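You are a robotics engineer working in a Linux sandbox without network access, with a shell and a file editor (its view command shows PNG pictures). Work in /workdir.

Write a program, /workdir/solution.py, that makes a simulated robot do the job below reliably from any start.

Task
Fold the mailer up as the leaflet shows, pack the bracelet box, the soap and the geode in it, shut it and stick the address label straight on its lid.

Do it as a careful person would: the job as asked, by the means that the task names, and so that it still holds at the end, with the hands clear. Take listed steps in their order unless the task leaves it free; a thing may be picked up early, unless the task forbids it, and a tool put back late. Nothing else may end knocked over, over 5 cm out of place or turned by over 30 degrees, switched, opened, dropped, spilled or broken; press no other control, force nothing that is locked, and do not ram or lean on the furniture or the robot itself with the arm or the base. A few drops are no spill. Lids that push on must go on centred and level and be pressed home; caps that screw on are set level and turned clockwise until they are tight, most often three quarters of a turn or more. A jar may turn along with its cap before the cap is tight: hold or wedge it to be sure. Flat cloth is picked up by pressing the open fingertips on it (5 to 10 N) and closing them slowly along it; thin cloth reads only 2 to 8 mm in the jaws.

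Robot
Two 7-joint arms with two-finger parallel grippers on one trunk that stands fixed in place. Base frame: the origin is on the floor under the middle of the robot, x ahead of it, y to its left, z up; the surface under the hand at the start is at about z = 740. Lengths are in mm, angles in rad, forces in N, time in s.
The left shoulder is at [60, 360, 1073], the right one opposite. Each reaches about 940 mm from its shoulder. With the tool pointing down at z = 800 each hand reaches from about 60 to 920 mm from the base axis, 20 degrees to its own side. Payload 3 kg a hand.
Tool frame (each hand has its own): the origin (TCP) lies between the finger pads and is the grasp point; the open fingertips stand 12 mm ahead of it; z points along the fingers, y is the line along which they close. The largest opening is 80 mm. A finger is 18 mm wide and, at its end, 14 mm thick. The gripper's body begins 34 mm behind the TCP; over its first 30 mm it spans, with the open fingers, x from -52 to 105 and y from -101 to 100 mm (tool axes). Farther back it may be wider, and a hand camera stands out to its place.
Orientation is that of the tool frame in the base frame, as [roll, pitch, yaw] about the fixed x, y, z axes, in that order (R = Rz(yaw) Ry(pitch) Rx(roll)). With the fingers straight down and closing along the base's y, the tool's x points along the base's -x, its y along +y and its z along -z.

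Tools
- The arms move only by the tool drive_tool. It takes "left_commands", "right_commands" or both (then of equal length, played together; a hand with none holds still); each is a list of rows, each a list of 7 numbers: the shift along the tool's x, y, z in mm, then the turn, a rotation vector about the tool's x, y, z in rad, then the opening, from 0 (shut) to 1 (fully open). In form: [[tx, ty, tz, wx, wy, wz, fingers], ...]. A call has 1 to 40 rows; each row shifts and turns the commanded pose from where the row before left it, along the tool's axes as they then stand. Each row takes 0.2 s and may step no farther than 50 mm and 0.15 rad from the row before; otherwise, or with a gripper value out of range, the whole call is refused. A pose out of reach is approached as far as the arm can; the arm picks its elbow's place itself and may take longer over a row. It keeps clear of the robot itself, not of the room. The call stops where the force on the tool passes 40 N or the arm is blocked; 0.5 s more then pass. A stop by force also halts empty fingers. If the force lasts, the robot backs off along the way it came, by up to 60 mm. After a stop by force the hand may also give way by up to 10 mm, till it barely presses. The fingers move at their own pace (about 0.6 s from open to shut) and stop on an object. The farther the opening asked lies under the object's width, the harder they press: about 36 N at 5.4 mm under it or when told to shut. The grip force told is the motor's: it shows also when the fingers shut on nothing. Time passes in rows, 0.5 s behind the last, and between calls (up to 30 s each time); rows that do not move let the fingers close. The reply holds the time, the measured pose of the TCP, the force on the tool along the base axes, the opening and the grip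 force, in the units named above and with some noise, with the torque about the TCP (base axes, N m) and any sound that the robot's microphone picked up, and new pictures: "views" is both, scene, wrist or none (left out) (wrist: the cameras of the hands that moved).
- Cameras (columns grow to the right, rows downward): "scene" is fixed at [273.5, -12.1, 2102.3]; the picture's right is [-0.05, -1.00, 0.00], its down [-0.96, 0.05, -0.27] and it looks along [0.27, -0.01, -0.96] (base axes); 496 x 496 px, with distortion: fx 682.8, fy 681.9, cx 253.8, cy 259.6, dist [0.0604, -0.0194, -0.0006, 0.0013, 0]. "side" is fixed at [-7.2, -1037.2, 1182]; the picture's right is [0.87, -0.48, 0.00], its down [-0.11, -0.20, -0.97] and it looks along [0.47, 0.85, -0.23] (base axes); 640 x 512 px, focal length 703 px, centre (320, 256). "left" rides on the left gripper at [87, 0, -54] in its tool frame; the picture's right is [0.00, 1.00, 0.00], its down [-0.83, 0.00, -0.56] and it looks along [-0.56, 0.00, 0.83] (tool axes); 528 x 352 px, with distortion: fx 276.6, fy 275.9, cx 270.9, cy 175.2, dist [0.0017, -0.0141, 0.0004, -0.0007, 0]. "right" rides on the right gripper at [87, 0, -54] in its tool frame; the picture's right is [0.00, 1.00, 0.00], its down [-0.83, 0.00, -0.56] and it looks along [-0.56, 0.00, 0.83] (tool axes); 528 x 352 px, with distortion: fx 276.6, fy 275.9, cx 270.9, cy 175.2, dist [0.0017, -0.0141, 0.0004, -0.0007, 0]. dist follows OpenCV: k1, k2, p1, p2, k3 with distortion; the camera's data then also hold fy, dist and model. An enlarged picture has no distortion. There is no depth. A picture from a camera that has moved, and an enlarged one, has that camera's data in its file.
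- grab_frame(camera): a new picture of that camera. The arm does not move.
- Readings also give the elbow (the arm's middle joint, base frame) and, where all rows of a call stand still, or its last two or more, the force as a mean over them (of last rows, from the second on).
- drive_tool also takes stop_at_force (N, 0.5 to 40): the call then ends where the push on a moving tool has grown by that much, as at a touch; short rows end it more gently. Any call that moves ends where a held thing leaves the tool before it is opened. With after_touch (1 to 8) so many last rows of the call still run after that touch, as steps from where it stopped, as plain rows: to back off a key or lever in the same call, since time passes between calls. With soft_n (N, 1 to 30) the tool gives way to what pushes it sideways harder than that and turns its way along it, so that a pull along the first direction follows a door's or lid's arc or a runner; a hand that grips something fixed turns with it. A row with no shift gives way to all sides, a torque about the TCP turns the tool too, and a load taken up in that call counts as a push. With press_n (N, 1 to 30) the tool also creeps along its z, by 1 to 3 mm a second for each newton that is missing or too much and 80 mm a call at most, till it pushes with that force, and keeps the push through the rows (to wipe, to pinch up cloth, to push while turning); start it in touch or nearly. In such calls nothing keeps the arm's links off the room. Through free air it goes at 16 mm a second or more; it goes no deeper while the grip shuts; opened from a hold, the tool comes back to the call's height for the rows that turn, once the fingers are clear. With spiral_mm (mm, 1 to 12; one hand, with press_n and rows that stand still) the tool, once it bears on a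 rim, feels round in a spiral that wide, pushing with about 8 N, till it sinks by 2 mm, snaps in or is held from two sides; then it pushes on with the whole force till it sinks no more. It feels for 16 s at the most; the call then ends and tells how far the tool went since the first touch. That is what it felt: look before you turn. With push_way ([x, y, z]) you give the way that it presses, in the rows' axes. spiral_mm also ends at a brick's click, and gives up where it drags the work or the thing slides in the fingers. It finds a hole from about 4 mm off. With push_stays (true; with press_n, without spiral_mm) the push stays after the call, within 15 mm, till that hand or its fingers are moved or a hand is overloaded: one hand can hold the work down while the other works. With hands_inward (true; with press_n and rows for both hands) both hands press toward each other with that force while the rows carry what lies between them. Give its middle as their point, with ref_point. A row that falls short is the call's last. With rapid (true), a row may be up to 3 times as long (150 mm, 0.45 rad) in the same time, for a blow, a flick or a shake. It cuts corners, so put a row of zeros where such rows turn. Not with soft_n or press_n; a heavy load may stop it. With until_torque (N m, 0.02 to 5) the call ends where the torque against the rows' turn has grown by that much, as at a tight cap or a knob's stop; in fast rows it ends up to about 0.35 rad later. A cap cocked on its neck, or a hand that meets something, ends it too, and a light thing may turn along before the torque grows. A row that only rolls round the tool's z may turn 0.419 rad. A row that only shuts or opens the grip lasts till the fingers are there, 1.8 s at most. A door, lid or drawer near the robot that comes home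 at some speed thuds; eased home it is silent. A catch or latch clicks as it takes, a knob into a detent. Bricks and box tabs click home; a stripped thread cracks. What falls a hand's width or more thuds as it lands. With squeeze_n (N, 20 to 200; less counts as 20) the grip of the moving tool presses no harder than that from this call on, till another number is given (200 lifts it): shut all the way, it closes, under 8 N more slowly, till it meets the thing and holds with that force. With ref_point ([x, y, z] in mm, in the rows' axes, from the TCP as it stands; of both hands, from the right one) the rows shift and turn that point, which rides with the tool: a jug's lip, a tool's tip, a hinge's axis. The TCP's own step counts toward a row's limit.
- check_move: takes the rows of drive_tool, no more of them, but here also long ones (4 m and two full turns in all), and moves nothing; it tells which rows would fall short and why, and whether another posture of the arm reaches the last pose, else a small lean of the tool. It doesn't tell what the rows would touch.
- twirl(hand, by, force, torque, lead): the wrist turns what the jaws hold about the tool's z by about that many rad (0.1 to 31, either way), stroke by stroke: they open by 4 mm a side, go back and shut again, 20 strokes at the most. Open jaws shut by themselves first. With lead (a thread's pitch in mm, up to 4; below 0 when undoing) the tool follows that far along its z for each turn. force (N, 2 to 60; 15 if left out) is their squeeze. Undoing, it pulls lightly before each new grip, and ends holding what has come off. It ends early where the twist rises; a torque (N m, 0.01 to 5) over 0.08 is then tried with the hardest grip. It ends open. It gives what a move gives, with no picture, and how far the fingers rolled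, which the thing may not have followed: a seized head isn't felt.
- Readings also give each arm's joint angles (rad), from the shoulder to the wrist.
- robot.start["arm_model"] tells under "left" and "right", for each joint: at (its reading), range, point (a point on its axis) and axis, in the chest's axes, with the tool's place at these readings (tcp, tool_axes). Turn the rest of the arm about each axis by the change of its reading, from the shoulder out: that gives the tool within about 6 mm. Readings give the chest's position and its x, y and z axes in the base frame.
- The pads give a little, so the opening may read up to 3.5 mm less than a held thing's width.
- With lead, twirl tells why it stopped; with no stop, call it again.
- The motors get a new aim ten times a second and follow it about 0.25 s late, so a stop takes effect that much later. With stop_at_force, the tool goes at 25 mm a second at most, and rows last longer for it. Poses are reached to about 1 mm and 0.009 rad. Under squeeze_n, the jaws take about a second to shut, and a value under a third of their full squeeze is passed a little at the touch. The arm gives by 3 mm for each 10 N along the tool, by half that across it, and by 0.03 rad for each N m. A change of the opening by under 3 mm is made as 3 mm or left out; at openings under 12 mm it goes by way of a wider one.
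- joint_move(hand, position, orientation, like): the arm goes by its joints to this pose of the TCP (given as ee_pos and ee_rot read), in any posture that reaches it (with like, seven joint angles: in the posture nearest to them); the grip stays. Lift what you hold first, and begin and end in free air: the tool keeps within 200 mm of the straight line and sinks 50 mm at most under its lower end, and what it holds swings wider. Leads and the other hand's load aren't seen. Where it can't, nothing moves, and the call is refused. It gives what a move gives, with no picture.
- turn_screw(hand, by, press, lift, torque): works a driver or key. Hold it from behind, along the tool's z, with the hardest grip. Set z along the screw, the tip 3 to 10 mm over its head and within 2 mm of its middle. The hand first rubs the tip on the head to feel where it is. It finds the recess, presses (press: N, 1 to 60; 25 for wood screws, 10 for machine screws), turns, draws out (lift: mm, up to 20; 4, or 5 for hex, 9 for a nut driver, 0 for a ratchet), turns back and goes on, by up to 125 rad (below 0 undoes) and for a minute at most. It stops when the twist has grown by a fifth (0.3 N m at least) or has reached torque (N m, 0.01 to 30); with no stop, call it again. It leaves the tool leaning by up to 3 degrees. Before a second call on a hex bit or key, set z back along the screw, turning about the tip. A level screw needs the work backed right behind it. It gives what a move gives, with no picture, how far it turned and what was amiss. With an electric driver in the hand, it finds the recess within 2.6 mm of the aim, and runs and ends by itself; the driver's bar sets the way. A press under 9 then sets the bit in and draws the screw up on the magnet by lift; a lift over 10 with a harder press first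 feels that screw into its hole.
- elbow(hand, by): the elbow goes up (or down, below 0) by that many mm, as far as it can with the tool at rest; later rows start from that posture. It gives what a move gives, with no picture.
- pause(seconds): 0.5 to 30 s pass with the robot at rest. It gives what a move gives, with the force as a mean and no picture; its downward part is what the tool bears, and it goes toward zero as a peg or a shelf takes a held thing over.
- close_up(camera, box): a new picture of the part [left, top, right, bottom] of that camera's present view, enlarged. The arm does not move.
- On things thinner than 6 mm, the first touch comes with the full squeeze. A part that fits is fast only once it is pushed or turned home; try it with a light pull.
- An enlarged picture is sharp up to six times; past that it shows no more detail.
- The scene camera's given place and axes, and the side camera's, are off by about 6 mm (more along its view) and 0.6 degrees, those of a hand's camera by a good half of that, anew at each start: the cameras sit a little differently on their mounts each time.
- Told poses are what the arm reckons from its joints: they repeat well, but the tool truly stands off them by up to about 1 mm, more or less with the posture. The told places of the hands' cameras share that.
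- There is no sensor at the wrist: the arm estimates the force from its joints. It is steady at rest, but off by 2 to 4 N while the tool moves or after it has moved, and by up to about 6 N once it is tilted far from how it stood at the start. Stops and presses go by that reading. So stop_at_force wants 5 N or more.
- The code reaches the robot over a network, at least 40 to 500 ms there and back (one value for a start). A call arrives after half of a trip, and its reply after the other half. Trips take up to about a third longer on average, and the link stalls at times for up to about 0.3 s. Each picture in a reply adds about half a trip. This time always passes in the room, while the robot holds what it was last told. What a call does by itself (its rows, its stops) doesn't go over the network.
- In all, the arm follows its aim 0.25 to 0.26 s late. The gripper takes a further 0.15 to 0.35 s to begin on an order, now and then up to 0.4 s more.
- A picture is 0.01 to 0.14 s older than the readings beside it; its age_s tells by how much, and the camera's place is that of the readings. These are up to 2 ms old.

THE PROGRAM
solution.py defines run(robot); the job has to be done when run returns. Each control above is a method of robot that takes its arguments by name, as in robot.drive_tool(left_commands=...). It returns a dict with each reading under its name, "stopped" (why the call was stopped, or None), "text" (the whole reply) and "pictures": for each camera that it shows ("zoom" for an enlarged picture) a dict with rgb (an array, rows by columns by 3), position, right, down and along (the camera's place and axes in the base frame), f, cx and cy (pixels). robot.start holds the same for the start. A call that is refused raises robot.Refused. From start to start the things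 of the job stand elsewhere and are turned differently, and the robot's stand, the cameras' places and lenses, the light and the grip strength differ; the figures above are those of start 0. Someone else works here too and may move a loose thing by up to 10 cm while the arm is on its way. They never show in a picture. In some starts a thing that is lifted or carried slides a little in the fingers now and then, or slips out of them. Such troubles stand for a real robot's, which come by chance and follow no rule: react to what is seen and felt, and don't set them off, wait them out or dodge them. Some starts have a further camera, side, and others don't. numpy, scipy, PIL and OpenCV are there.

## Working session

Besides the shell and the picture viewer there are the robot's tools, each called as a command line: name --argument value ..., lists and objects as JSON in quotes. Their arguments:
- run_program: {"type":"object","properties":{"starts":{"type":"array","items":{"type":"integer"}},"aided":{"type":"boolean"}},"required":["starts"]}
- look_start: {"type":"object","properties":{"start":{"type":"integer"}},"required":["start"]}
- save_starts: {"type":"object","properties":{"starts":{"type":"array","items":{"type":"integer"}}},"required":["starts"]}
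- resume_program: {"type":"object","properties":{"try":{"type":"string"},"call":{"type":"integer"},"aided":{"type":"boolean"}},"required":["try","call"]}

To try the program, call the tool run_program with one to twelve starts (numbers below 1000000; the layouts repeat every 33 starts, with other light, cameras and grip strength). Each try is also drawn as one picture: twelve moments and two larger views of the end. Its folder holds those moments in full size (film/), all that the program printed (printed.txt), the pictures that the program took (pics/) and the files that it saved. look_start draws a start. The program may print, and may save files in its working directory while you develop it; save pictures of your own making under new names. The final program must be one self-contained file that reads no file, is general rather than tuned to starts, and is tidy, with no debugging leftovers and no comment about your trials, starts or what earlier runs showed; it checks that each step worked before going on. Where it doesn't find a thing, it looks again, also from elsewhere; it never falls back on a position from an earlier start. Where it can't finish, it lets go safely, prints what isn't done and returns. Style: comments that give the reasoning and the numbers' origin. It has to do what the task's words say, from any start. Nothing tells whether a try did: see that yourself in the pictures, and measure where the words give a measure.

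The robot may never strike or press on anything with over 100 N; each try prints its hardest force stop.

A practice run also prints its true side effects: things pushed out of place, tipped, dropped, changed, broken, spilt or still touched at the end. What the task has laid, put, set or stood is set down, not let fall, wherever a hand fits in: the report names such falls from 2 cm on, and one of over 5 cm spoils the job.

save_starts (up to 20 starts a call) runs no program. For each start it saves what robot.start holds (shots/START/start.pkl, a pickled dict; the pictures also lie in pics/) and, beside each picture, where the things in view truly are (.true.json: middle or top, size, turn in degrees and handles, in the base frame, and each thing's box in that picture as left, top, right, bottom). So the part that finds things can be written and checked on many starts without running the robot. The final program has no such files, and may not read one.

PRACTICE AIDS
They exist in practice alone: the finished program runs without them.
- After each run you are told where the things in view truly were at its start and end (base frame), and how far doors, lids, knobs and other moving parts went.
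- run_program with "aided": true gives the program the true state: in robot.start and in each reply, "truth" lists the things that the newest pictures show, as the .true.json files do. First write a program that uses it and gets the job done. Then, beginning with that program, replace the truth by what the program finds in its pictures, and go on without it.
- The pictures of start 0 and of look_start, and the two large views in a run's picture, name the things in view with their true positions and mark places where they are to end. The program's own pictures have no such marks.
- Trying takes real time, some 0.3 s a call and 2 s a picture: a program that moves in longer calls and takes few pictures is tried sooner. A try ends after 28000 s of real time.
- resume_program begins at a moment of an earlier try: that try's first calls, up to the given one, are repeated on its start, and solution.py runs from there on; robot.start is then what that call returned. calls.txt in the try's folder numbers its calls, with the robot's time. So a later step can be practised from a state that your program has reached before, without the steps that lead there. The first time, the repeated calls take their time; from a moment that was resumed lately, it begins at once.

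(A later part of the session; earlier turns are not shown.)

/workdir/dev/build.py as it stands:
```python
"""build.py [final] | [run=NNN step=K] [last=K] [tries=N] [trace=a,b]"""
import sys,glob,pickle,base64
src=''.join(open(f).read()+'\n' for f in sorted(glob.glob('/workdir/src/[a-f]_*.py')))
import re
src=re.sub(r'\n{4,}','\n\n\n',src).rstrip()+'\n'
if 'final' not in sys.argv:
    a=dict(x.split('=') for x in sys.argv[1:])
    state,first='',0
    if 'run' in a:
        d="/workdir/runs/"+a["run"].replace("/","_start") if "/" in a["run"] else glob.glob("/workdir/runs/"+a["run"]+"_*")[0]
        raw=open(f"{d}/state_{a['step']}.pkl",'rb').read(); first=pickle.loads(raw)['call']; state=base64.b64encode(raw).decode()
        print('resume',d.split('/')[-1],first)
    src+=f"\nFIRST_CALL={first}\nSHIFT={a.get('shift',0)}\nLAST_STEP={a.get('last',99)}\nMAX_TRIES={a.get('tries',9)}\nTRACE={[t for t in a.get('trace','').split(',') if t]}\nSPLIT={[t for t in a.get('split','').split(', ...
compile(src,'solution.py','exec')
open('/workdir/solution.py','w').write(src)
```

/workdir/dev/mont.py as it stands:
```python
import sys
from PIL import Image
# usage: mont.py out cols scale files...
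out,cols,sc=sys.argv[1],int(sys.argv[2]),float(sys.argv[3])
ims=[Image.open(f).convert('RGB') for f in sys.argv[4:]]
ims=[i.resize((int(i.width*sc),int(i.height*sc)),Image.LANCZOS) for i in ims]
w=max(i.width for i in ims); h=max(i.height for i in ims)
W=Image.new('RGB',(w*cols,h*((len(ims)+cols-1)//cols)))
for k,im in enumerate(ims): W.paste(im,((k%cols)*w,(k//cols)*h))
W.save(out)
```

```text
truly, at the end (base frame, mm): mailer middle [599.0, 42.0, 741.0], turned -90.0 degrees; bracelet box middle [599.0, 84.0, 752.0], turned 90.0 degrees; mailer inside top [603.0, 42.0, 743.0], turned -90.0 degrees; soap middle [627.0, 18.0, 752.0], turned -179.0 degrees; geode middle [581.0, 13.0, 752.0], turned -7.0 degrees; address label middle [601.0, 29.0, 799.0], turned -89.0 degrees; mailer left wall top middle [598.0, 132.0, 800.0], turned to 90.1 degrees (shut 90.0, open 0.0); mailer right wall top middle [600.0, -49.0, 800.0], turned to 87.0 degrees (shut 90.0, open 0.0); mailer left front ear middle [568.0, 131.0, 769.0], turned to 89.5 degrees (shut 90.0, open 0.0); mailer left lid wing middle [599.0, 124.0, 776.0], turned to 88.9 degrees (shut 90.0, open 0.0); mailer right front ear middle [569.0, -49.0, 769.0], turned to 89.5 degrees (shut 90.0, open 0.0); mailer right lid wing middle [600.0, -41.0, 776.0], turned to 89.0 degrees (shut 90.0, open 0.0); mailer left outer wall middle [598.0, 135.0, 771.0], turned to 89.5 degrees (shut 90.0, open 0.0); mailer right outer wall middle [600.0, -52.0, 771.0], turned to 89.5 degrees (shut 90.0, open 0.0); mailer left inner wall middle [598.0, 128.0, 771.0], turned to 89.2 degrees (shut 90.0, open 0.0); mailer right inner wall middle [599.0, -45.0, 771.0], turned to 92.3 degrees (shut 90.0, open 0.0)
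truly, parts that move: mailer left inner wall turns from 90 (shut) to 0 (open) degrees: -0 at the start, -0 to 108 on the way, 89.2 at the end; mailer left wall top turns from 90 (shut) to 0 (open) degrees: -0 at the start, -0.3 to 99 on the way, 90.1 at the end; mailer left front ear turns from 90 (shut) to 0 (open) degrees: -0 at the start, -4.6 to 139.8 on the way, 89.5 at the end; mailer left outer wall turns from 90 (shut) to 0 (open) degrees: 0 at the start, -0.4 to 90.4 on the way, 89.5 at the end; mailer right back ear turns from 90 (shut) to 0 (open) degrees: 0 at the start, 0 to 140.5 on the way, 89.5 at the end; mailer right lid wing turns from 90 (shut) to 0 (open) degrees: 0 at the start, 0 to 149.4 on the way, 89 at the end; mailer right inner wall turns from 90 (shut) to 0 (open) degrees: 0 at the start, 0 to 111.4 on the way, 92.3 at the end; mailer right wall top turns from 90 (shut) to 0 (open) degrees: 0 at the start, -0.3 to 98.8 on the way, 87 at the end
pack the bracelet box: the thing slipped out of the fingers
Done: the mailer is folded, packed, shut and labelled.

start 23: the program ran to its end; ended at 821 s after 497 calls; force stops 1, the hardest at 40 N; side effects: none; picture: runs/109_start23/film.png
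truly, at the start (base frame, mm): mailer middle [604.0, -119.0, 741.0], turned -117.0 degrees; bracelet box middle [611.0, 264.0, 749.0], turned 56.0 degrees; mailer inside top [607.0, -121.0, 743.0], turned -117.0 degrees; soap middle [734.0, 160.0, 749.0], turned -128.0 degrees; geode middle [804.0, 75.0, 749.0], turned 93.0 degrees; address label middle [586.0, -420.0, 815.0], turned -98.0 degrees; mailer right outer wall middle [548.0, -229.0, 741.0], turned to -0.0 degrees (shut 90.0, open 0.0); mailer right wall top middle [534.0, -257.0, 741.0], turned to 0.0 degrees (shut 90.0, open 0.0); mailer right inner wall middle [519.0, -286.0, 741.0], turned to 0.0 degrees (shut 90.0, open 0.0); mailer right back ear middle [625.0, -257.0, 741.0], turned to 0.0 degrees (shut 90.0, open 0.0); mailer right front ear middle [479.0, -184.0, 741.0], turned to -0.0 degrees (shut 90.0, open 0.0); mailer back wall middle [678.0, -157.0, 741.0], turned to -0.0 degrees (shut 90.0, open 0.0); mailer front wall middle [530.0, -82.0, 741.0], turned to 0.0 degrees (shut 90.0, open 0.0); mailer right lid wing middle [704.0, -286.0, 741.0], turned to 0.0 degrees (shut 90.0, open 0.0); label feeder middle [646.0, -428.0, 777.0], turned -98.0 degrees; mailer left inner wall middle [688.0, 47.0, 741.0], turned to 0.0 degrees (shut 90.0, open 0.0)
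truly, at the end (base frame, mm): mailer middle [505.0, 41.0, 742.0], turned -93.0 degrees; bracelet box middle [689.0, 384.0, 749.0], turned 90.0 degrees; mailer inside top [509.0, 41.0, 743.0], turned -93.0 degrees; soap middle [801.0, 296.0, 749.0], turned 179.0 degrees; geode middle [801.0, 463.0, 749.0], turned -10.0 degrees; address label middle [586.0, -420.0, 815.0], turned -98.0 degrees; mailer right lid wing middle [615.0, -68.0, 832.0], turned to 0.1 degrees (shut 90.0, open 0.0); mailer left lid wing middle [626.0, 138.0, 832.0], turned to 0.1 degrees (shut 90.0, open 0.0); mailer tuck flap middle [668.0, 32.0, 892.0], turned to 16.0 degrees (shut 90.0, open 0.0); mailer right back ear middle [545.0, -54.0, 776.0], turned to 82.5 degrees (shut 90.0, open 0.0); mailer right front ear middle [463.0, -56.0, 772.0], turned to 66.3 degrees (shut 90.0, open 0.0); mailer left front ear middle [453.0, 158.0, 769.0], turned to -0.7 degrees (shut 90.0, open 0.0); mailer left back ear middle [577.0, 151.0, 767.0], turned to 0.1 degrees (shut 90.0, open 0.0); mailer lid middle [620.0, 35.0, 832.0], turned to -19.1 degrees (shut 90.0, open 0.0); mailer left inner wall middle [515.0, 227.0, 741.0], turned to 0.2 degrees (shut 90.0, open 0.0); mailer right inner wall middle [495.0, -145.0, 742.0], turned to -0.0 degrees (shut 90.0, open 0.0)
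truly, parts that move: mailer right outer wall turns from 90 (shut) to 0 (open) degrees: -0 at the start, -0 to 0.2 on the way, 0.1 at the end; mailer right wall top turns from 90 (shut) to 0 (open) degrees: 0 at the start, 0 to 0.2 on the way, 0.2 at the end; mailer right inner wall turns from 90 (shut) to 0 (open) degrees: 0 at the start, 0 to 0 on the way, -0 at the end; mailer right back ear turns from 90 (shut) to 0 (open) degrees: 0 at the start, 0 to 141.3 on the way, 82.5 at the end; mailer right front ear turns from 90 (shut) to 0 (open) degrees: -0 at the start, -7.8 to 141.5 on the way, 66.3 at the end; mailer back wall turns from 90 (shut) to 0 (open) degrees: -0 at the start, -0 to 133 on the way, 65.1 at the end; mailer front wall turns from 90 (shut) to 0 (open) degrees: 0 at the start, 0 to 138.6 on the way, 80.6 at the end; mailer right lid wing turns from 90 (shut) to 0 (open) degrees: 0 at the start, 0 to 0.1 on the way, 0.1 at the end
clear the ground: the bracelet box is not seen well enough to be taken
fold the front wall: not right yet
fold the right ears: not right yet
fold the right ears: the right front ear is not in the jaws
fold the right ears: the right front ear is not in the jaws
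fold the right ears: the right front ear is not in the jaws
Not done: fold the right ears, fold the left ears, raise the side flaps, roll the right wall, roll the left wall, press the side walls home, draw the box to the middle, pack the bracelet box, pack the soap, pack the geode, fold the tuck flap, fold the left wing, fold the right wing, lower the lid, shut the lid, peel the label off, lay the label on the lid, smooth the label down

start 24: the program ran to its end; ended at 1281 s after 718 calls; force stops 1, the hardest at 40 N; side effects: none; picture: runs/109_start24/film.png
truly, at the start (base frame, mm): mailer middle [588.0, 119.0, 742.0], turned -66.0 degrees; bracelet box middle [679.0, 480.0, 749.0], turned 14.0 degrees; mailer inside top [592.0, 121.0, 743.0], turned -66.0 degrees; soap middle [762.0, 380.0, 749.0], turned -180.0 degrees; geode middle [571.0, 449.0, 749.0], turned 125.0 degrees; address label middle [720.0, -297.0, 815.0], turned -74.0 degrees; mailer left inner wall middle [512.0, 290.0, 742.0], turned to -0.0 degrees (shut 90.0, open 0.0); mailer left wall top middle [525.0, 261.0, 742.0], turned to -0.0 degrees (shut 90.0, open 0.0); mailer left outer wall middle [538.0, 231.0, 742.0], turned to -0.0 degrees (shut 90.0, open 0.0); mailer left front ear middle [467.0, 190.0, 742.0], turned to -0.0 degrees (shut 90.0, open 0.0); mailer right front ear middle [560.0, -18.0, 742.0], turned to -0.0 degrees (shut 90.0, open 0.0); mailer right inner wall middle [664.0, -51.0, 742.0], turned to -0.0 degrees (shut 90.0, open 0.0); mailer left back ear middle [616.0, 256.0, 742.0], turned to -0.0 degrees (shut 90.0, open 0.0); mailer right wall top middle [651.0, -22.0, 742.0], turned to -0.0 degrees (shut 90.0, open 0.0); mailer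 right outer wall middle [638.0, 7.0, 742.0], turned to -0.0 degrees (shut 90.0, open 0.0); mailer front wall middle [513.0, 86.0, 742.0], turned to -0.0 degrees (shut 90.0, open 0.0)
truly, at the end (base frame, mm): mailer middle [540.0, 30.0, 741.0], turned -90.0 degrees; bracelet box middle [538.0, 75.0, 752.0], turned 91.0 degrees; mailer inside top [544.0, 30.0, 743.0], turned -90.0 degrees; soap middle [568.0, 9.0, 752.0], turned 180.0 degrees; geode middle [521.0, 4.0, 752.0], turned -9.0 degrees; address label middle [540.0, 20.0, 799.0], turned -88.0 degrees; mailer right wall top middle [540.0, -60.0, 800.0], turned to 90.0 degrees (shut 90.0, open 0.0); mailer left wall top middle [539.0, 120.0, 800.0], turned to 89.7 degrees (shut 90.0, open 0.0); mailer right front ear middle [510.0, -60.0, 769.0], turned to 89.5 degrees (shut 90.0, open 0.0); mailer right lid wing middle [541.0, -52.0, 776.0], turned to 88.9 degrees (shut 90.0, open 0.0); mailer left front ear middle [509.0, 120.0, 769.0], turned to 89.5 degrees (shut 90.0, open 0.0); mailer right outer wall middle [540.0, -63.0, 771.0], turned to 89.5 degrees (shut 90.0, open 0.0); mailer left lid wing middle [540.0, 113.0, 776.0], turned to 88.9 degrees (shut 90.0, open 0.0); mailer left outer wall middle [539.0, 124.0, 771.0], turned to 89.5 degrees (shut 90.0, open 0.0); mailer right inner wall middle [540.0, -56.0, 771.0], turned to 89.3 degrees (shut 90.0, open 0.0); mailer left inner wall middle [539.0, 117.0, 771.0], turned to 89.6 degrees (shut 90.0, open 0.0)
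truly, parts that move: mailer left inner wall turns from 90 (shut) to 0 (open) degrees: -0 at the start, -0 to 106.8 on the way, 89.6 at the end; mailer left wall top turns from 90 (shut) to 0 (open) degrees: -0 at the start, -0.4 to 98.9 on the way, 89.7 at the end; mailer left outer wall turns from 90 (shut) to 0 (open) degrees: -0 at the start, -0.5 to 90.4 on the way, 89.5 at the end; mailer left front ear turns from 90 (shut) to 0 (open) degrees: -0 at the start, -9.3 to 142.5 on the way, 89.5 at the end; mailer right front ear turns from 90 (shut) to 0 (open) degrees: -0 at the start, -9.3 to 141.5 on the way, 89.5 at the end; mailer right inner wall turns from 90 (shut) to 0 (open) degrees: -0 at the start, -0 to 109.7 on the way, 89.3 at the end; mailer left back ear turns from 90 (shut) to 0 (open) degrees: -0 at the start, -0 to 137.6 on the way, 89.5 at the end; mailer right wall top turns from 90 (shut) to 0 (open) degrees: -0 at the start, -0.3 to 98.8 on the way, 90 at the end
Done: the mailer is folded, packed, shut and labelled.

start 25: the program ran to its end; ended at 728 s after 395 calls; force stops 0; side effects: none; picture: runs/109_start25/film.png
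truly, at the start (base frame, mm): mailer middle [458.0, -10.0, 742.0], turned -128.0 degrees; bracelet box middle [363.0, 339.0, 749.0], turned 18.0 degrees; mailer inside top [461.0, -12.0, 743.0], turned -128.0 degrees; soap middle [678.0, 131.0, 749.0], turned 31.0 degrees; geode middle [525.0, 234.0, 749.0], turned -88.0 degrees; address label middle [527.0, -385.0, 815.0], turned -56.0 degrees; mailer tuck flap middle [648.0, -159.0, 741.0], turned to 0.0 degrees (shut 90.0, open 0.0); mailer lid middle [587.0, -111.0, 742.0], turned to 0.0 degrees (shut 90.0, open 0.0); mailer left lid wing middle [651.0, -30.0, 742.0], turned to -0.0 degrees (shut 90.0, open 0.0); mailer right lid wing middle [524.0, -193.0, 742.0], turned to -0.0 degrees (shut 90.0, open 0.0); leaflet middle [854.0, -40.0, 873.0], turned -86.0 degrees; mailer back wall middle [523.0, -61.0, 742.0], turned to -0.0 degrees (shut 90.0, open 0.0); label feeder middle [577.0, -351.0, 777.0], turned -56.0 degrees; mailer left inner wall middle [573.0, 137.0, 742.0], turned to -0.0 degrees (shut 90.0, open 0.0); mailer left back ear middle [592.0, 30.0, 742.0], turned to -0.0 degrees (shut 90.0, open 0.0); mailer right back ear middle [452.0, -149.0, 742.0], turned to -0.0 degrees (shut 90.0, open 0.0)
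truly, at the end (base frame, mm): mailer middle [465.0, 94.0, 741.0], turned -90.0 degrees; bracelet box middle [578.0, 465.0, 749.0], turned 89.0 degrees; mailer inside top [469.0, 94.0, 743.0], turned -90.0 degrees; soap middle [704.0, 515.0, 749.0], turned 0.0 degrees; geode middle [785.0, 305.0, 749.0], turned 172.0 degrees; address label middle [527.0, -385.0, 815.0], turned -56.0 degrees; mailer left lid wing middle [579.0, 198.0, 833.0], turned to 0.1 degrees (shut 90.0, open 0.0); mailer right lid wing middle [579.0, -9.0, 833.0], turned to 0.1 degrees (shut 90.0, open 0.0); mailer right back ear middle [509.0, 0.0, 776.0], turned to 80.3 degrees (shut 90.0, open 0.0); mailer tuck flap middle [627.0, 94.0, 892.0], turned to 15.9 degrees (shut 90.0, open 0.0); mailer right front ear middle [430.0, 2.0, 773.0], turned to 83.2 degrees (shut 90.0, open 0.0); mailer left front ear middle [406.0, 208.0, 769.0], turned to -0.9 degrees (shut 90.0, open 0.0); mailer left back ear middle [530.0, 208.0, 767.0], turned to -0.0 degrees (shut 90.0, open 0.0); mailer right inner wall middle [465.0, -92.0, 742.0], turned to -0.0 degrees (shut 90.0, open 0.0); mailer left inner wall middle [465.0, 281.0, 742.0], turned to 0.2 degrees (shut 90.0, open 0.0); mailer lid middle [579.0, 94.0, 832.0], turned to -20.6 degrees (shut 90.0, open 0.0)
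truly, parts that move: mailer tuck flap turns from 90 (shut) to 0 (open) degrees: 0 at the start, 0 to 42.9 on the way, 15.9 at the end; mailer lid turns from 90 (shut) to 0 (open) degrees: 0 at the start, -41.6 to 11 on the way, -20.6 at the end; mailer left lid wing turns from 90 (shut) to 0 (open) degrees: -0 at the start, -0 to 0.1 on the way, 0.1 at the end; mailer right lid wing turns from 90 (shut) to 0 (open) degrees: -0 at the start, -0 to 0.1 on the way, 0.1 at the end; mailer back wall turns from 90 (shut) to 0 (open) degrees: -0 at the start, -0 to 134.1 on the way, 66.5 at the end; mailer left inner wall turns from 90 (shut) to 0 (open) degrees: -0 at the start, -0 to 0.5 on the way, 0.2 at the end; mailer left back ear turns from 90 (shut) to 0 (open) degrees: -0 at the start, -0 to 1.4 on the way, -0 at the end; mailer right back ear turns from 90 (shut) to 0 (open) degrees: -0 at the start, -0 to 140.5 on the way, 80.3 at the end
fold the right ears: a hand did not reach its place
fold the right ears: the right front ear is not in the jaws
fold the right ears: the right front ear is not in the jaws
fold the right ears: the right front ear is not in the jaws
Not done: fold the right ears, fold the left ears, raise the side flaps, roll the right wall, roll the left wall, press the side walls home, draw the box to the middle, pack the bracelet box, pack the soap, pack the geode, fold the tuck flap, fold the left wing, fold the right wing, lower the lid, shut the lid, peel the label off, lay the label on the lid, smooth the label down

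start 26: the program ran to its end; ended at 1213 s after 699 calls; force stops 0; side effects: none; picture: runs/109_start26/film.png
truly, at the start (base frame, mm): mailer middle [596.0, 155.0, 741.0], turned -99.0 degrees; bracelet box middle [586.0, 499.0, 749.0], turned 135.0 degrees; mailer inside top [600.0, 155.0, 743.0], turned -99.0 degrees; soap middle [797.0, 418.0, 749.0], turned -33.0 degrees; geode middle [756.0, 308.0, 749.0], turned -94.0 degrees; address label middle [686.0, -245.0, 815.0], turned -83.0 degrees; mailer right wall top middle [571.0, 2.0, 741.0], turned to 0.0 degrees (shut 90.0, open 0.0); mailer right inner wall middle [565.0, -29.0, 741.0], turned to 0.0 degrees (shut 90.0, open 0.0); mailer right outer wall middle [576.0, 34.0, 741.0], turned to -0.0 degrees (shut 90.0, open 0.0); mailer right back ear middle [658.0, 30.0, 741.0], turned to 0.0 degrees (shut 90.0, open 0.0); mailer right front ear middle [497.0, 56.0, 741.0], turned to -0.0 degrees (shut 90.0, open 0.0); mailer right lid wing middle [742.0, 27.0, 741.0], turned to 0.0 degrees (shut 90.0, open 0.0); mailer back wall middle [678.0, 142.0, 741.0], turned to -0.0 degrees (shut 90.0, open 0.0); mailer front wall middle [514.0, 169.0, 741.0], turned to 0.0 degrees (shut 90.0, open 0.0); mailer lid middle [758.0, 129.0, 741.0], turned to -0.0 degrees (shut 90.0, open 0.0); label feeder middle [745.0, -238.0, 777.0], turned -83.0 degrees
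truly, at the end (base frame, mm): mailer middle [528.0, 33.0, 741.0], turned -90.0 degrees; bracelet box middle [527.0, 78.0, 752.0], turned 89.0 degrees; mailer inside top [532.0, 33.0, 743.0], turned -90.0 degrees; soap middle [554.0, 10.0, 752.0], turned 0.0 degrees; geode middle [507.0, 9.0, 752.0], turned 175.0 degrees; address label middle [529.0, 23.0, 799.0], turned -89.0 degrees; mailer left wall top middle [529.0, 123.0, 799.0], turned to 91.1 degrees (shut 90.0, open 0.0); mailer right wall top middle [527.0, -57.0, 800.0], turned to 90.3 degrees (shut 90.0, open 0.0); mailer left front ear middle [498.0, 123.0, 769.0], turned to 89.5 degrees (shut 90.0, open 0.0); mailer left lid wing middle [529.0, 115.0, 776.0], turned to 88.9 degrees (shut 90.0, open 0.0); mailer right front ear middle [497.0, -57.0, 769.0], turned to 89.5 degrees (shut 90.0, open 0.0); mailer right lid wing middle [528.0, -50.0, 776.0], turned to 88.9 degrees (shut 90.0, open 0.0); mailer left outer wall middle [529.0, 126.0, 771.0], turned to 89.5 degrees (shut 90.0, open 0.0); mailer right outer wall middle [527.0, -61.0, 771.0], turned to 89.5 degrees (shut 90.0, open 0.0); mailer left inner wall middle [529.0, 119.0, 771.0], turned to 88.2 degrees (shut 90.0, open 0.0); mailer right inner wall middle [527.0, -54.0, 771.0], turned to 89.0 degrees (shut 90.0, open 0.0)
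truly, parts that move: mailer right wall top turns from 90 (shut) to 0 (open) degrees: 0 at the start, -0.3 to 98.8 on the way, 90.3 at the end; mailer right inner wall turns from 90 (shut) to 0 (open) degrees: 0 at the start, 0 to 105.6 on the way, 89 at the end; mailer right outer wall turns from 90 (shut) to 0 (open) degrees: -0 at the start, -0.3 to 90.4 on the way, 89.5 at the end; mailer right back ear turns from 90 (shut) to 0 (open) degrees: 0 at the start, 0 to 139.5 on the way, 89.5 at the end; mailer right front ear turns from 90 (shut) to 0 (open) degrees: -0 at the start, -7.2 to 142.2 on the way, 89.5 at the end; mailer right lid wing turns from 90 (shut) to 0 (open) degrees: 0 at the start, 0 to 149.5 on the way, 88.9 at the end; mailer back wall turns from 90 (shut) to 0 (open) degrees: -0 at the start, -0 to 132.4 on the way, 91.1 at the end; mailer front wall turns from 90 (shut) to 0 (open) degrees: 0 at the start, 0 to 138.3 on the way, 89.4 at the end
Done: the mailer is folded, packed, shut and labelled.

start 27: the program ran to its end; ended at 1388 s after 812 calls; force stops 2, the hardest at 44 N; side effects: none; picture: runs/109_start27/film.png
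truly, at the start (base frame, mm): mailer middle [563.0, 4.0, 741.0], turned -87.0 degrees; bracelet box middle [471.0, 181.0, 752.0], turned 168.0 degrees; mailer inside top [567.0, 4.0, 743.0], turned -87.0 degrees; soap middle [674.0, 203.0, 749.0], turned -29.0 degrees; geode middle [509.0, 335.0, 749.0], turned 86.0 degrees; address label middle [618.0, -333.0, 815.0], turned -104.0 degrees; mailer right wall top middle [570.0, -151.0, 741.0], turned to 0.0 degrees (shut 90.0, open 0.0); mailer right inner wall middle [572.0, -183.0, 741.0], turned to 0.0 degrees (shut 90.0, open 0.0); mailer right outer wall middle [569.0, -119.0, 741.0], turned to 0.0 degrees (shut 90.0, open 0.0); mailer right front ear middle [487.0, -114.0, 741.0], turned to -0.0 degrees (shut 90.0, open 0.0); mailer right back ear middle [650.0, -106.0, 741.0], turned to 0.0 degrees (shut 90.0, open 0.0); mailer front wall middle [480.0, -1.0, 742.0], turned to 0.0 degrees (shut 90.0, open 0.0); label feeder middle [677.0, -348.0, 777.0], turned -104.0 degrees; mailer back wall middle [646.0, 8.0, 741.0], turned to -0.0 degrees (shut 90.0, open 0.0); mailer right lid wing middle [733.0, -91.0, 741.0], turned to 0.0 degrees (shut 90.0, open 0.0); mailer left inner wall middle [553.0, 190.0, 741.0], turned to 0.0 degrees (shut 90.0, open 0.0)
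truly, at the end (base frame, mm): mailer middle [616.0, 41.0, 741.0], turned -90.0 degrees; bracelet box middle [615.0, 88.0, 752.0], turned 90.0 degrees; mailer inside top [620.0, 41.0, 743.0], turned -90.0 degrees; soap middle [645.0, 21.0, 752.0], turned -180.0 degrees; geode middle [598.0, 17.0, 752.0], turned -9.0 degrees; address label middle [618.0, 28.0, 799.0], turned -89.0 degrees; mailer right wall top middle [617.0, -49.0, 800.0], turned to 86.7 degrees (shut 90.0, open 0.0); mailer left wall top middle [616.0, 132.0, 799.0], turned to 90.5 degrees (shut 90.0, open 0.0); mailer right front ear middle [586.0, -49.0, 769.0], turned to 89.5 degrees (shut 90.0, open 0.0); mailer right lid wing middle [617.0, -41.0, 776.0], turned to 89.9 degrees (shut 90.0, open 0.0); mailer left front ear middle [585.0, 131.0, 769.0], turned to 89.5 degrees (shut 90.0, open 0.0); mailer right outer wall middle [617.0, -52.0, 771.0], turned to 89.5 degrees (shut 90.0, open 0.0); mailer left lid wing middle [617.0, 124.0, 776.0], turned to 88.9 degrees (shut 90.0, open 0.0); mailer left outer wall middle [616.0, 135.0, 771.0], turned to 89.5 degrees (shut 90.0, open 0.0); mailer right inner wall middle [617.0, -45.0, 771.0], turned to 92.6 degrees (shut 90.0, open 0.0); mailer left inner wall middle [616.0, 128.0, 771.0], turned to 88.8 degrees (shut 90.0, open 0.0)
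truly, parts that move: mailer right wall top turns from 90 (shut) to 0 (open) degrees: 0 at the start, -0.4 to 98.5 on the way, 86.7 at the end; mailer right inner wall turns from 90 (shut) to 0 (open) degrees: 0 at the start, 0 to 111.4 on the way, 92.6 at the end; mailer right outer wall turns from 90 (shut) to 0 (open) degrees: 0 at the start, 0 to 90.4 on the way, 89.5 at the end; mailer right front ear turns from 90 (shut) to 0 (open) degrees: -0 at the start, -9.4 to 141.5 on the way, 89.5 at the end; mailer right back ear turns from 90 (shut) to 0 (open) degrees: 0 at the start, 0 to 139.9 on the way, 89.5 at the end; mailer front wall turns from 90 (shut) to 0 (open) degrees: 0 at the start, -0.1 to 139.3 on the way, 89.4 at the end; mailer back wall turns from 90 (shut) to 0 (open) degrees: -0 at the start, -0 to 130.7 on the way, 91.1 at the end; mailer right lid wing turns from 90 (shut) to 0 (open) degrees: 0 at the start, 0 to 154.1 on the way, 89.9 at the end
fold the front wall: not right yet
Done: the mailer is folded, packed, shut and labelled.

start 28: the program ran to its end; ended at 1220 s after 754 calls; force stops 0; side effects: none; picture: runs/109_start28/film.png
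truly, at the start (base frame, mm): mailer middle [470.0, -12.0, 741.0], turned -72.0 degrees; bracelet box middle [409.0, 391.0, 749.0], turned 167.0 degrees; mailer inside top [474.0, -10.0, 743.0], turned -72.0 degrees; soap middle [496.0, 260.0, 749.0], turned 173.0 degrees; geode middle [676.0, 265.0, 749.0], turned -33.0 degrees; address label middle [538.0, -344.0, 815.0], turned -66.0 degrees; mailer right outer wall middle [508.0, -128.0, 741.0], turned to -0.0 degrees (shut 90.0, open 0.0); mailer right wall top middle [518.0, -159.0, 741.0], turned to 0.0 degrees (shut 90.0, open 0.0); mailer right inner wall middle [528.0, -189.0, 741.0], turned to 0.0 degrees (shut 90.0, open 0.0); mailer right front ear middle [428.0, -145.0, 741.0], turned to -0.0 degrees (shut 90.0, open 0.0); mailer right back ear middle [583.0, -95.0, 741.0], turned to 0.0 degrees (shut 90.0, open 0.0); mailer front wall middle [392.0, -37.0, 741.0], turned to 0.0 degrees (shut 90.0, open 0.0); mailer back wall middle [550.0, 14.0, 741.0], turned to -0.0 degrees (shut 90.0, open 0.0); label feeder middle [592.0, -319.0, 777.0], turned -66.0 degrees; mailer right lid wing middle [659.0, -59.0, 741.0], turned to 0.0 degrees (shut 90.0, open 0.0); mailer left inner wall middle [413.0, 166.0, 741.0], turned to 0.0 degrees (shut 90.0, open 0.0)
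truly, at the end (base frame, mm): mailer middle [535.0, 95.0, 741.0], turned -91.0 degrees; bracelet box middle [536.0, 137.0, 752.0], turned 89.0 degrees; mailer inside top [539.0, 95.0, 743.0], turned -91.0 degrees; soap middle [561.0, 73.0, 752.0], turned 179.0 degrees; geode middle [512.0, 68.0, 752.0], turned -163.0 degrees; address label middle [534.0, 82.0, 799.0], turned -90.0 degrees; mailer right wall top middle [533.0, 4.0, 800.0], turned to 89.9 degrees (shut 90.0, open 0.0); mailer left wall top middle [536.0, 185.0, 799.0], turned to 91.6 degrees (shut 90.0, open 0.0); mailer right lid wing middle [534.0, 12.0, 776.0], turned to 88.9 degrees (shut 90.0, open 0.0); mailer right front ear middle [503.0, 5.0, 769.0], turned to 89.5 degrees (shut 90.0, open 0.0); mailer left front ear middle [506.0, 185.0, 769.0], turned to 89.5 degrees (shut 90.0, open 0.0); mailer left lid wing middle [537.0, 177.0, 776.0], turned to 88.9 degrees (shut 90.0, open 0.0); mailer right outer wall middle [533.0, 1.0, 771.0], turned to 89.5 degrees (shut 90.0, open 0.0); mailer left outer wall middle [536.0, 188.0, 771.0], turned to 89.5 degrees (shut 90.0, open 0.0); mailer right inner wall middle [533.0, 8.0, 771.0], turned to 89.4 degrees (shut 90.0, open 0.0); mailer left inner wall middle [536.0, 181.0, 771.0], turned to 87.7 degrees (shut 90.0, open 0.0)
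truly, parts that move: mailer right outer wall turns from 90 (shut) to 0 (open) degrees: -0 at the start, -0 to 90.5 on the way, 89.5 at the end; mailer right wall top turns from 90 (shut) to 0 (open) degrees: 0 at the start, -0.3 to 98.9 on the way, 89.9 at the end; mailer right inner wall turns from 90 (shut) to 0 (open) degrees: 0 at the start, 0 to 103.5 on the way, 89.4 at the end; mailer right front ear turns from 90 (shut) to 0 (open) degrees: -0 at the start, -8.8 to 141.8 on the way, 89.5 at the end; mailer right back ear turns from 90 (shut) to 0 (open) degrees: 0 at the start, 0 to 141.2 on the way, 89.5 at the end; mailer front wall turns from 90 (shut) to 0 (open) degrees: 0 at the start, 0 to 139 on the way, 89.4 at the end; mailer back wall turns from 90 (shut) to 0 (open) degrees: -0 at the start, -0 to 134 on the way, 91.1 at the end; mailer right lid wing turns from 90 (shut) to 0 (open) degrees: 0 at the start, 0 to 151.6 on the way, 88.9 at the end
clear the ground: the thing slipped out of the fingers
Done: the mailer is folded, packed, shut and labelled.

start 29: the program ran to its end; ended at 1349 s after 784 calls; force stops 0; side effects: none; picture: runs/109_start29/film.png
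truly, at the start (base frame, mm): mailer middle [504.0, 18.0, 742.0], turned -94.0 degrees; bracelet box middle [443.0, 209.0, 752.0], turned 18.0 degrees; mailer inside top [508.0, 17.0, 743.0], turned -94.0 degrees; soap middle [612.0, 258.0, 749.0], turned -135.0 degrees; geode middle [709.0, 186.0, 749.0], turned -125.0 degrees; address label middle [493.0, -380.0, 815.0], turned -85.0 degrees; mailer left inner wall middle [516.0, 204.0, 741.0], turned to 0.0 degrees (shut 90.0, open 0.0); mailer left wall top middle [514.0, 172.0, 741.0], turned to -0.0 degrees (shut 90.0, open 0.0); mailer left outer wall middle [512.0, 140.0, 741.0], turned to -0.0 degrees (shut 90.0, open 0.0); mailer left back ear middle [593.0, 125.0, 742.0], turned to 0.0 degrees (shut 90.0, open 0.0); mailer left front ear middle [430.0, 136.0, 741.0], turned to -0.0 degrees (shut 90.0, open 0.0); label feeder middle [553.0, -375.0, 777.0], turned -85.0 degrees; mailer right inner wall middle [491.0, -169.0, 741.0], turned to 0.0 degrees (shut 90.0, open 0.0); mailer right back ear middle [578.0, -101.0, 741.0], turned to 0.0 degrees (shut 90.0, open 0.0); mailer right wall top middle [493.0, -137.0, 741.0], turned to 0.0 degrees (shut 90.0, open 0.0); mailer left lid wing middle [675.0, 109.0, 741.0], turned to 0.0 degrees (shut 90.0, open 0.0)
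truly, at the end (base frame, mm): mailer middle [540.0, 28.0, 741.0], turned -89.0 degrees; bracelet box middle [540.0, 71.0, 752.0], turned 90.0 degrees; mailer inside top [544.0, 28.0, 743.0], turned -89.0 degrees; soap middle [568.0, 7.0, 752.0], turned -178.0 degrees; geode middle [521.0, 1.0, 752.0], turned -173.0 degrees; address label middle [541.0, 17.0, 799.0], turned -89.0 degrees; mailer right wall top middle [542.0, -62.0, 800.0], turned to 89.5 degrees (shut 90.0, open 0.0); mailer left wall top middle [539.0, 118.0, 799.0], turned to 92.7 degrees (shut 90.0, open 0.0); mailer right front ear middle [511.0, -63.0, 769.0], turned to 89.5 degrees (shut 90.0, open 0.0); mailer right lid wing middle [542.0, -54.0, 776.0], turned to 89.2 degrees (shut 90.0, open 0.0); mailer right outer wall middle [542.0, -66.0, 771.0], turned to 89.5 degrees (shut 90.0, open 0.0); mailer right inner wall middle [541.0, -58.0, 771.0], turned to 89.7 degrees (shut 90.0, open 0.0); mailer left front ear middle [508.0, 118.0, 769.0], turned to 89.5 degrees (shut 90.0, open 0.0); mailer left lid wing middle [540.0, 110.0, 776.0], turned to 89.0 degrees (shut 90.0, open 0.0); mailer left outer wall middle [539.0, 122.0, 771.0], turned to 89.5 degrees (shut 90.0, open 0.0); mailer left inner wall middle [539.0, 114.0, 771.0], turned to 86.6 degrees (shut 90.0, open 0.0)
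truly, parts that move: mailer left inner wall turns from 90 (shut) to 0 (open) degrees: 0 at the start, 0 to 106.8 on the way, 86.6 at the end; mailer left wall top turns from 90 (shut) to 0 (open) degrees: -0 at the start, -0.4 to 98.8 on the way, 92.7 at the end; mailer left outer wall turns from 90 (shut) to 0 (open) degrees: -0 at the start, -0 to 90.4 on the way, 89.5 at the end; mailer left back ear turns from 90 (shut) to 0 (open) degrees: 0 at the start, 0 to 141.6 on the way, 89.5 at the end; mailer left front ear turns from 90 (shut) to 0 (open) degrees: -0 at the start, -7.5 to 141 on the way, 89.5 at the end; mailer right inner wall turns from 90 (shut) to 0 (open) degrees: 0 at the start, 0 to 110.6 on the way, 89.7 at the end; mailer right back ear turns from 90 (shut) to 0 (open) degrees: 0 at the start, 0 to 143.7 on the way, 89.5 at the end; mailer right wall top turns from 90 (shut) to 0 (open) degrees: 0 at the start, -0.4 to 99.2 on the way, 89.5 at the end
clear the ground: the thing slipped out of the fingers
clear the ground: the thing slipped out of the fingers
clear the ground: the thing slipped out of the fingers
Done: the mailer is folded, packed, shut and labelled.
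```

```bash
cd /workdir; head -5 runs/109_start20/calls.txt | cut -c1-250; echo ...; tail -75 runs/109_start20/calls.txt | cut -c1-220
```

```text
1 0.2 s check_move
2 2.9 s drive_tool
3 3.3 s grab_frame
4 3.6 s grab_frame
5 4.0 s grab_frame
...
311 612.8 s joint_move
312 613.1 s close_up
313 613.4 s grab_frame
314 615.6 s drive_tool
315 616.9 s drive_tool
316 617.2 s check_move
317 626.7 s drive_tool
318 627.8 s joint_move
319 629.2 s joint_move
320 631.0 s drive_tool
321 632.2 s pause
322 635.2 s drive_tool
323 638.1 s drive_tool
324 638.5 s check_move
325 642.6 s drive_tool
326 644.1 s joint_move
327 645.3 s joint_move
328 645.6 s close_up
329 646.0 s grab_frame
330 646.3 s grab_frame
331 647.1 s check_move
332 651.5 s drive_tool
333 653.2 s drive_tool
334 655.0 s pause
335 657.9 s drive_tool
336 660.9 s drive_tool
337 661.2 s check_move
338 665.3 s drive_tool
339 666.7 s joint_move
340 667.0 s close_up
341 667.3 s grab_frame
342 667.7 s grab_frame
343 668.4 s check_move
344 672.8 s drive_tool
345 674.6 s drive_tool
346 675.8 s pause
347 678.7 s drive_tool
348 681.7 s drive_tool
349 682.0 s check_move
350 686.1 s drive_tool
351 687.4 s joint_move
352 687.6 s close_up
353 688.0 s grab_frame
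354 688.3 s grab_frame
355 689.1 s check_move
356 693.6 s drive_tool
357 695.1 s drive_tool
358 696.4 s pause
359 699.3 s drive_tool
360 702.3 s drive_tool
361 702.6 s check_move
362 706.8 s drive_tool
363 708.0 s joint_move
364 708.3 s close_up
365 708.6 s grab_frame
366 709.0 s grab_frame
367 709.8 s check_move
368 714.2 s drive_tool
369 716.2 s drive_tool
370 717.5 s pause
371 720.4 s drive_tool
372 723.3 s drive_tool
373 723.6 s check_move
374 727.8 s drive_tool
375 728.9 s joint_move
376 729.2 s close_up
377 729.5 s grab_frame
378 729.9 s grab_frame
379 731.6 s pause
380 731.8 s check_move
381 732.8 s drive_tool
382 733.7 s joint_move
383 734.0 s close_up
384 734.3 s grab_frame
385 734.7 s grab_frame
```

```bash
cd /workdir && cat dev/z_dev.py; cat dev/lg.sh dev/after.sh
```

```text
# ======== development wrapper (not part of the final program)
import pickle, sys, time, traceback, base64
np.set_printoptions(precision=1, suppress=True, linewidth=250)
LOG = open('log.txt', 'w', buffering=1)
TN = {'front': 'front wall', 'back': 'back wall', 'lid': 'lid', 'tuck': 'tuck flap'}
for _s in ('left ', 'right '):
    TN.update({_s + a: _s + b for a, b in (('back ear', 'back ear'), ('front ear', 'front ear'), ('wing', 'lid wing'), ('outer', 'outer wall'), ('top', 'wall top'), ('inner', 'inner wall'))})
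SHORT = {n: (n[0].upper() if ' ' not in n else n[0] + ''.join(w[0] for w in n.split()[1:])) for n in TN}


def log(*a):
    print(*a, file=LOG)


class Spy:
    def __init__(self, robot):
        self._r, self.start, self.Refused = robot, robot.start, robot.Refused
        self.n, self.truth, self.t, self.fresh, self.pics = FIRST_CALL, {}, 0, set(), 0
        self.seen, self.moved = {}, 0
        self.take(robot.start)

    def take(self, r):
        if r.get('truth'):
            self.fresh = {t['name'] for t in r['truth']}
        for t in r.get('truth') or []:
            self.truth[t['name']] = t
            if r.get('pictures'):
                self.seen[t['name']] = self.n
            self.seen.setdefault(t['name'], -1)

    def state(self):
        m = self.truth.get('mailer')
        if not m:
            return None
        st = {'x': m['centre'][0], 'y': m['centre'][1], 'yaw': m['yaw']}
        st.update({n: self.truth['mailer ' + t]['now'] for n, t in TN.items() if 'mailer ' + t in self.truth and self.seen['mailer ' + t] >= self.moved})
        return st

    def __getattr__(self, name):
        def call(**kw):
            keys = [k for k in kw if k.endswith('_commands')]
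            if name == 'drive_tool' and len(kw[keys[0]]) > 2 and any(f'{f.name}:{f.lineno}'.startswith(tuple(SPLIT)) for f in traceback.extract_stack()) \
                    and not any(f.name == 'travel' for f in traceback.extract_stack()):
                for i in range(0, len(kw[keys[0]]), 2):
                    r = call(**{**kw, **{k: kw[k][i:i + 2] for k in keys}})
                    if r['stopped']:
                        break
                return r
            where = '>'.join(f'{f.name}:{f.lineno}' for f in traceback.extract_stack()[:-1] if f.name in Job.__dict__ and f.name not in ('attempt', 'view'))
            via = [f.name for f in traceback.extract_stack()[:-1] if f.name in Arms.__dict__][:1]
            try:
                r = getattr(self._r, name)(**kw)
            except self.Refused as e:
                self.n += 1
                log(self.n, where, name, 'STOP REFUSED', str(e)[:200])
                raise
            self.n += 1
            self.take(r)
            self.t = r.get('time', self.t)
            if name == 'check_move':
                if 'fall short' in r['text']:
                    log(self.n, where, 'CHECK', r['text'][:230].replace('\n', ' / '))
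                return r
            if name in ('grab_frame', 'close_up'):
                self.pics += 1
                log(self.n, name, kw['camera'], 'pic', self.pics)
                return r
            self.moved = self.n
            hands = [h for h in HANDS if h + '_commands' in kw or kw.get('hand') == h]
            rows = max([len(kw[h + '_commands']) for h in hands if h + '_commands' in kw] or [0])
            heard = [l[:260] for l in r['text'].splitlines() if not l.startswith(('stops so far', 'time', 'left_', 'right_', 'chest', 'left joints', 'right joints', 'stopped'))]
            log(self.n, f'{self.t:.0f}s', where, *via, rows or name, *[
                f"|{h[0]} {np.array(r[h + '_ee_pos'])} F{np.rint(r[h + '_force']).astype(int)} o{r[h + '_opening']:.1f}" + (f" e{(np.array(r[h + '_elbow'][:2]) - SHOULDER[h]) @ unit(bearing(r[h + '_ee_pos'][:2] - SHOULDER[h]) + 90 * OUTWARD[h]):.0f}" + ('f' if r[h + '_joint angles'][1] < 0 else '') + (' WRIST' if abs(r[h + '_joint angles'][4]) > 1.7 and r[h + '_joint angles'][5] < -.1 else '') if rows > 5 or not rows else '') for h in (HANDS if SPLIT else hands or HANDS)],
                *heard, *(['STOP', r['stopped'][:90]] if r['stopped'] else []))
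            if TRACE and any(k in where for k in TRACE) and hands:
                self.n += 1
                self.pics += 1
                self.take(self._r.grab_frame(camera=opposite(hands[0]) if 'ear' in where else 'scene'))
                log(self.n, '      true', fmt(self.state()) if 'label' not in where else [self.truth.get('address label', {}).get(k) for k in ('centre', 'yaw', 'tilt')] + [r['right_grip_force']])
            return r
        return call


def fmt(st, other=None):
    if st is None:
        return '-'
    return ' '.join(f"{SHORT.get(k, k)}={v:.0f}" + (f"({wrap(v - other[k]):+.1f})" if other and k in other and abs(wrap(v - other[k])) > (.9 if k in ('x', 'y', 'yaw') else 2.5) else '')
                    for k, v in st.items() if abs(v) > .6 or k in ('x', 'y', 'yaw') or other and abs(other.get(k, 0)) > 2.5)


SPY = None
_follow, _view_init, _measure = follow, View.__init__, measure_good


def view_init(self, picture, camera, balls):
    _view_init(self, picture, camera, balls)
    self.meta = dict(n=SPY.n, pic=SPY.pics, camera=camera.name, balls=balls, error=camera.error.copy(), gain=camera.gain)


View.__init__ = view_init


def follow(views, guesses, spread):
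    t0 = time.process_time()
    st = _follow(views, guesses, spread)
    tr = SPY.state()
    pickle.dump(dict(views=[v.meta for v in views], guesses=guesses, spread=spread, truth=tr, found=st, fresh=SPY.fresh), open(f'look_{SPY.n}.pkl', 'wb'))
    log('   LOOK', fmt(st and {**dict.fromkeys(['x', 'y', 'yaw', *TN], 0.), **st}, tr), '' if st else 'FAILED true: ' + fmt(tr), f'[{time.process_time() - t0:.1f}s', f'{agreement(views, st):.2f}]' if st else ']')
    return st


def measure_good(view, name, near, floor=TABLE):
    g = _measure(view, name, near, floor)
    t = SPY.truth.get(name)
    if view.meta['n'] == SPY.n:
        pickle.dump(dict(view=view.meta, name=name, near=near, floor=floor, truth=t), open(f'good_{SPY.n}.pkl', 'wb'))
        log('   GOOD', name, None if g is None else (g[:2, 3], round(bearing(g[:, 0]))), t and (t['centre'], t['yaw'], t['tilt']))
    return g


_patches = white_patches


def white_patches(view, frame, reach, least_light=1.):
    found = _patches(view, frame, reach, least_light)
    if least_light == 1.:
        t = SPY.truth.get('address label', {})
        log('   LOOK label', view.camera.name, view.meta['pic'], [(p[:2, 3], round(bearing(p[:, 0]), 1)) for p in found], 'frame', frame[:3, 3], round(bearing(frame[:, 1])), 'true', t.get('centre'), t.get('yaw'), t.get('tilt'))
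    return found


def run(robot):
    global SPY, STATE, FIRST_CALL, TRACE, SPLIT, LAST_STEP
    fresh = robot.start['time'] < 1
    if fresh and STATE:
        STATE, FIRST_CALL, TRACE, SPLIT, LAST_STEP = '', 0, [], [], 99
    SPY = spy = Spy(robot)
    first = 0
    if STATE:
        spy.start = {**spy.pause(seconds=.5), 'arm_model': pickle.loads(base64.b64decode(STATE)).get('arm_model') or ARM_MODEL}
    job = Job(spy)
    if STATE:
        saved = pickle.loads(base64.b64decode(STATE))
        first = saved['index'] + SHIFT
        job.room.__dict__.update(saved['room'])
        if job.room.clutter is not None:
            job.room.clutter = ndimage.distance_transform_edt(~np.unpackbits(job.room.clutter)[:job.room.GRID[..., 0].size].reshape(job.room.GRID.shape[:2]).astype(bool)) * job.room.CELL
        for name, d in saved['cameras'].items():
            job.cameras[name].__dict__.update(d)
        job.__dict__.update(saved['job'])
        job.arms.jaws, job.arms.load = saved['jaws'], saved['load']
        job.overview = job.view('scene')
    if 'experiment' in globals() and STATE:
        try:
            experiment(job)
        except Exception:
            print(traceback.format_exc()[-900:])
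        return
    steps = job.steps()
    t0 = time.time()
    for index, (what, place, step, tries) in enumerate(steps):
        if index < first:
            continue
        room = dict(job.room.__dict__)
        if room['clutter'] is not None:
            room['clutter'] = np.packbits(room['clutter'] == 0)
        pickle.dump(dict(index=index, call=spy.n, room=room, cameras={n: c.__dict__ for n, c in job.cameras.items()}, jaws=job.arms.jaws, load=job.arms.load,
                         job={k: v for k, v in job.__dict__.items() if k not in ('robot', 'room', 'arms', 'cameras', 'overview')}), open(f'state_{index}.pkl', 'wb'))
        if index > LAST_STEP:
            break
        log(f'==== {index} {what} (from call {spy.n}, {spy.t:.0f} s, real {time.time() - t0:.0f} s)')

        def logged(attempt):
            try:
                ok = step(attempt)
            except Trouble as t:
                log('   TROUBLE', t)
                raise
            log('   RESULT', ok)
            return ok
        try:
            ok = job.attempt(what, place, logged, min(tries, MAX_TRIES))
        except Exception:
            print(traceback.format_exc()[-900:])
            log(traceback.format_exc())
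            return
        if index == 0 and ok:
            log('   SURVEY', fmt(job.room.mailer, spy.state()), 'edge', job.room.edge, job.places, {n: c.error for n, c in job.cameras.items()})
            log('   ', {n: (g[:2, 3], round(bearing(g[:, 0])), spy.truth.get(n, {}).get('centre'), spy.truth.get(n, {}).get('yaw')) for n, g in job.room.goods.items()},
                job.room.label[:3, 3], bearing(job.room.label[:, 0]), spy.truth.get('address label'))
        if not ok:
            print('FAILED at', index, what)
            break
    else:
        print('ALL DONE')
    print(f'{spy.n} calls, {spy.t:.0f} s, real {time.time() - t0:.0f} s')
#!/bin/bash
# lg.sh RUN[_startS] [STEP...]: summary of a run's log, or all calls of some steps
f=$(ls -d /workdir/runs/${1/\//_start}* | head -1)/log.txt; [[ $1 == */* ]] && f=/workdir/runs/${1/\//_start}/log.txt; shift
if [ -z "$1" ]; then grep -E "^====|LOOK|TROUBLE|RESULT False|STOP|SURVEY|heard|out of reach" $f | sed -E 's/np.float64//g; s/the force on the tool passed its limit//; s/ +/ /g; s/ \(from call ([0-9]+), ([0-9]+) s.*/ @\1 \2s/; s/lbe=90 lfe=90 //; s/rbe=90 rfe=90 //; s/lo=90 lt=93[^ ]* li=87[^ ]* //; s/ro=90 rt=93[^ ]* ri=87[^ ]* //; s/F=90 B=90 //; s/\[[0-9.]+s /[/' | cut -c1-${W:-230}
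else for s in "$@"; do awk -v s="$s" '/^====/{p=($2==s)} p' $f | grep -v -E "grab_frame|close_up|CHECK|stand_by" | sed -E 's/ +/ /g; s/\[ /[/g; s/^([0-9]+) [0-9]+s [a-z_]+:/\1 /; s/>[a-z_]+:/>/g; s/ o80.0//g; s/([0-9]{3})\.[0-9]? /\1 /g' | cut -c1-${W:-200}; done; fi
#!/bin/bash
# after.sh RUN/START STEP [lines] : log from the first trouble of a step on
awk -v s="==== $2 " 'index($0,s)==1{f=1} f&&/TROUBLE|RESULT False/{g=1} g{print}' /workdir/runs/${1/\//_start}/log.txt | grep -v "grab_frame\|close_up\|joint_move\|stand_by" | sed -E 's/[a-z_]+:([0-9]+)/\1/g; s/<lambda>:[0-9]+>//g; s/the force on the tool.*//; s/  +/ /g; s/\[ /[/g' | cut -c1-${W:-150} | head -n ${3:-40}
```

```bash
cd /workdir && python3 dev/build.py last=9 && ls runs/109_start20/pics | tail -12 && python3 dev/mont.py /tmp/m.png 3 0.9 runs/109_start20/pics/383_zoom.png runs/109_start20/pics/384_*.png runs/109_start20/pics/385_*.png; ls runs/109_start23/pics | grep png | tail -30 | tr '\n' ' '; ls runs/109_start25/pics | grep png | tail -30 | tr '\n' ' '
```

```text
426_zoom.json
426_zoom.png
427_left.json
427_left.png
428_right.json
428_right.png
433_zoom.json
433_zoom.png
434_left.json
434_left.png
435_right.json
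435_right.png
345_zoom.png 346_left.png 347_right.png 373_zoom.png 374_left.png 375_right.png 405_zoom.png 406_left.png 439_zoom.png 440_left.png 441_right.png 453_zoom.png 454_left.png 455_right.png 470_zoom.png 471_right.png 484_zoom.png 485_right.png 504_zoom.png 505_left.png 506_right.png 521_zoom.png 522_left.png 523_right.png 539_zoom.png 540_left.png 541_right.png 545_zoom.png 546_left.png 547_right.png 193_left.png 194_right.png 217_zoom.png 218_left.png 219_right.png 251_zoom.png 252_left.png 276_zoom.png 277_left.png 278_right.png 296_zoom.png 297_left.png 298_right.png 325_zoom.png 326_right.png 363_zoom.png 364_left.png 365_right.png 395_zoom.png 396_left.png 397_right.png 414_zoom.png 415_left.png 416_right.png 433_zoom.png 434_left.png 435_right.png 439_zoom.png 440_left.png 441_right.png Traceback (most recent call last):
  File "/workdir/dev/mont.py", line 5, in <module>
    ims=[Image.open(f).convert('RGB') for f in sys.argv[4:]]
         ~~~~~~~~~~^^^
    fp = builtins.open(filename, "rb")
FileNotFoundError: [Errno 2] No such file or directory: 'runs/109_start20/pics/383_zoom.png'
```

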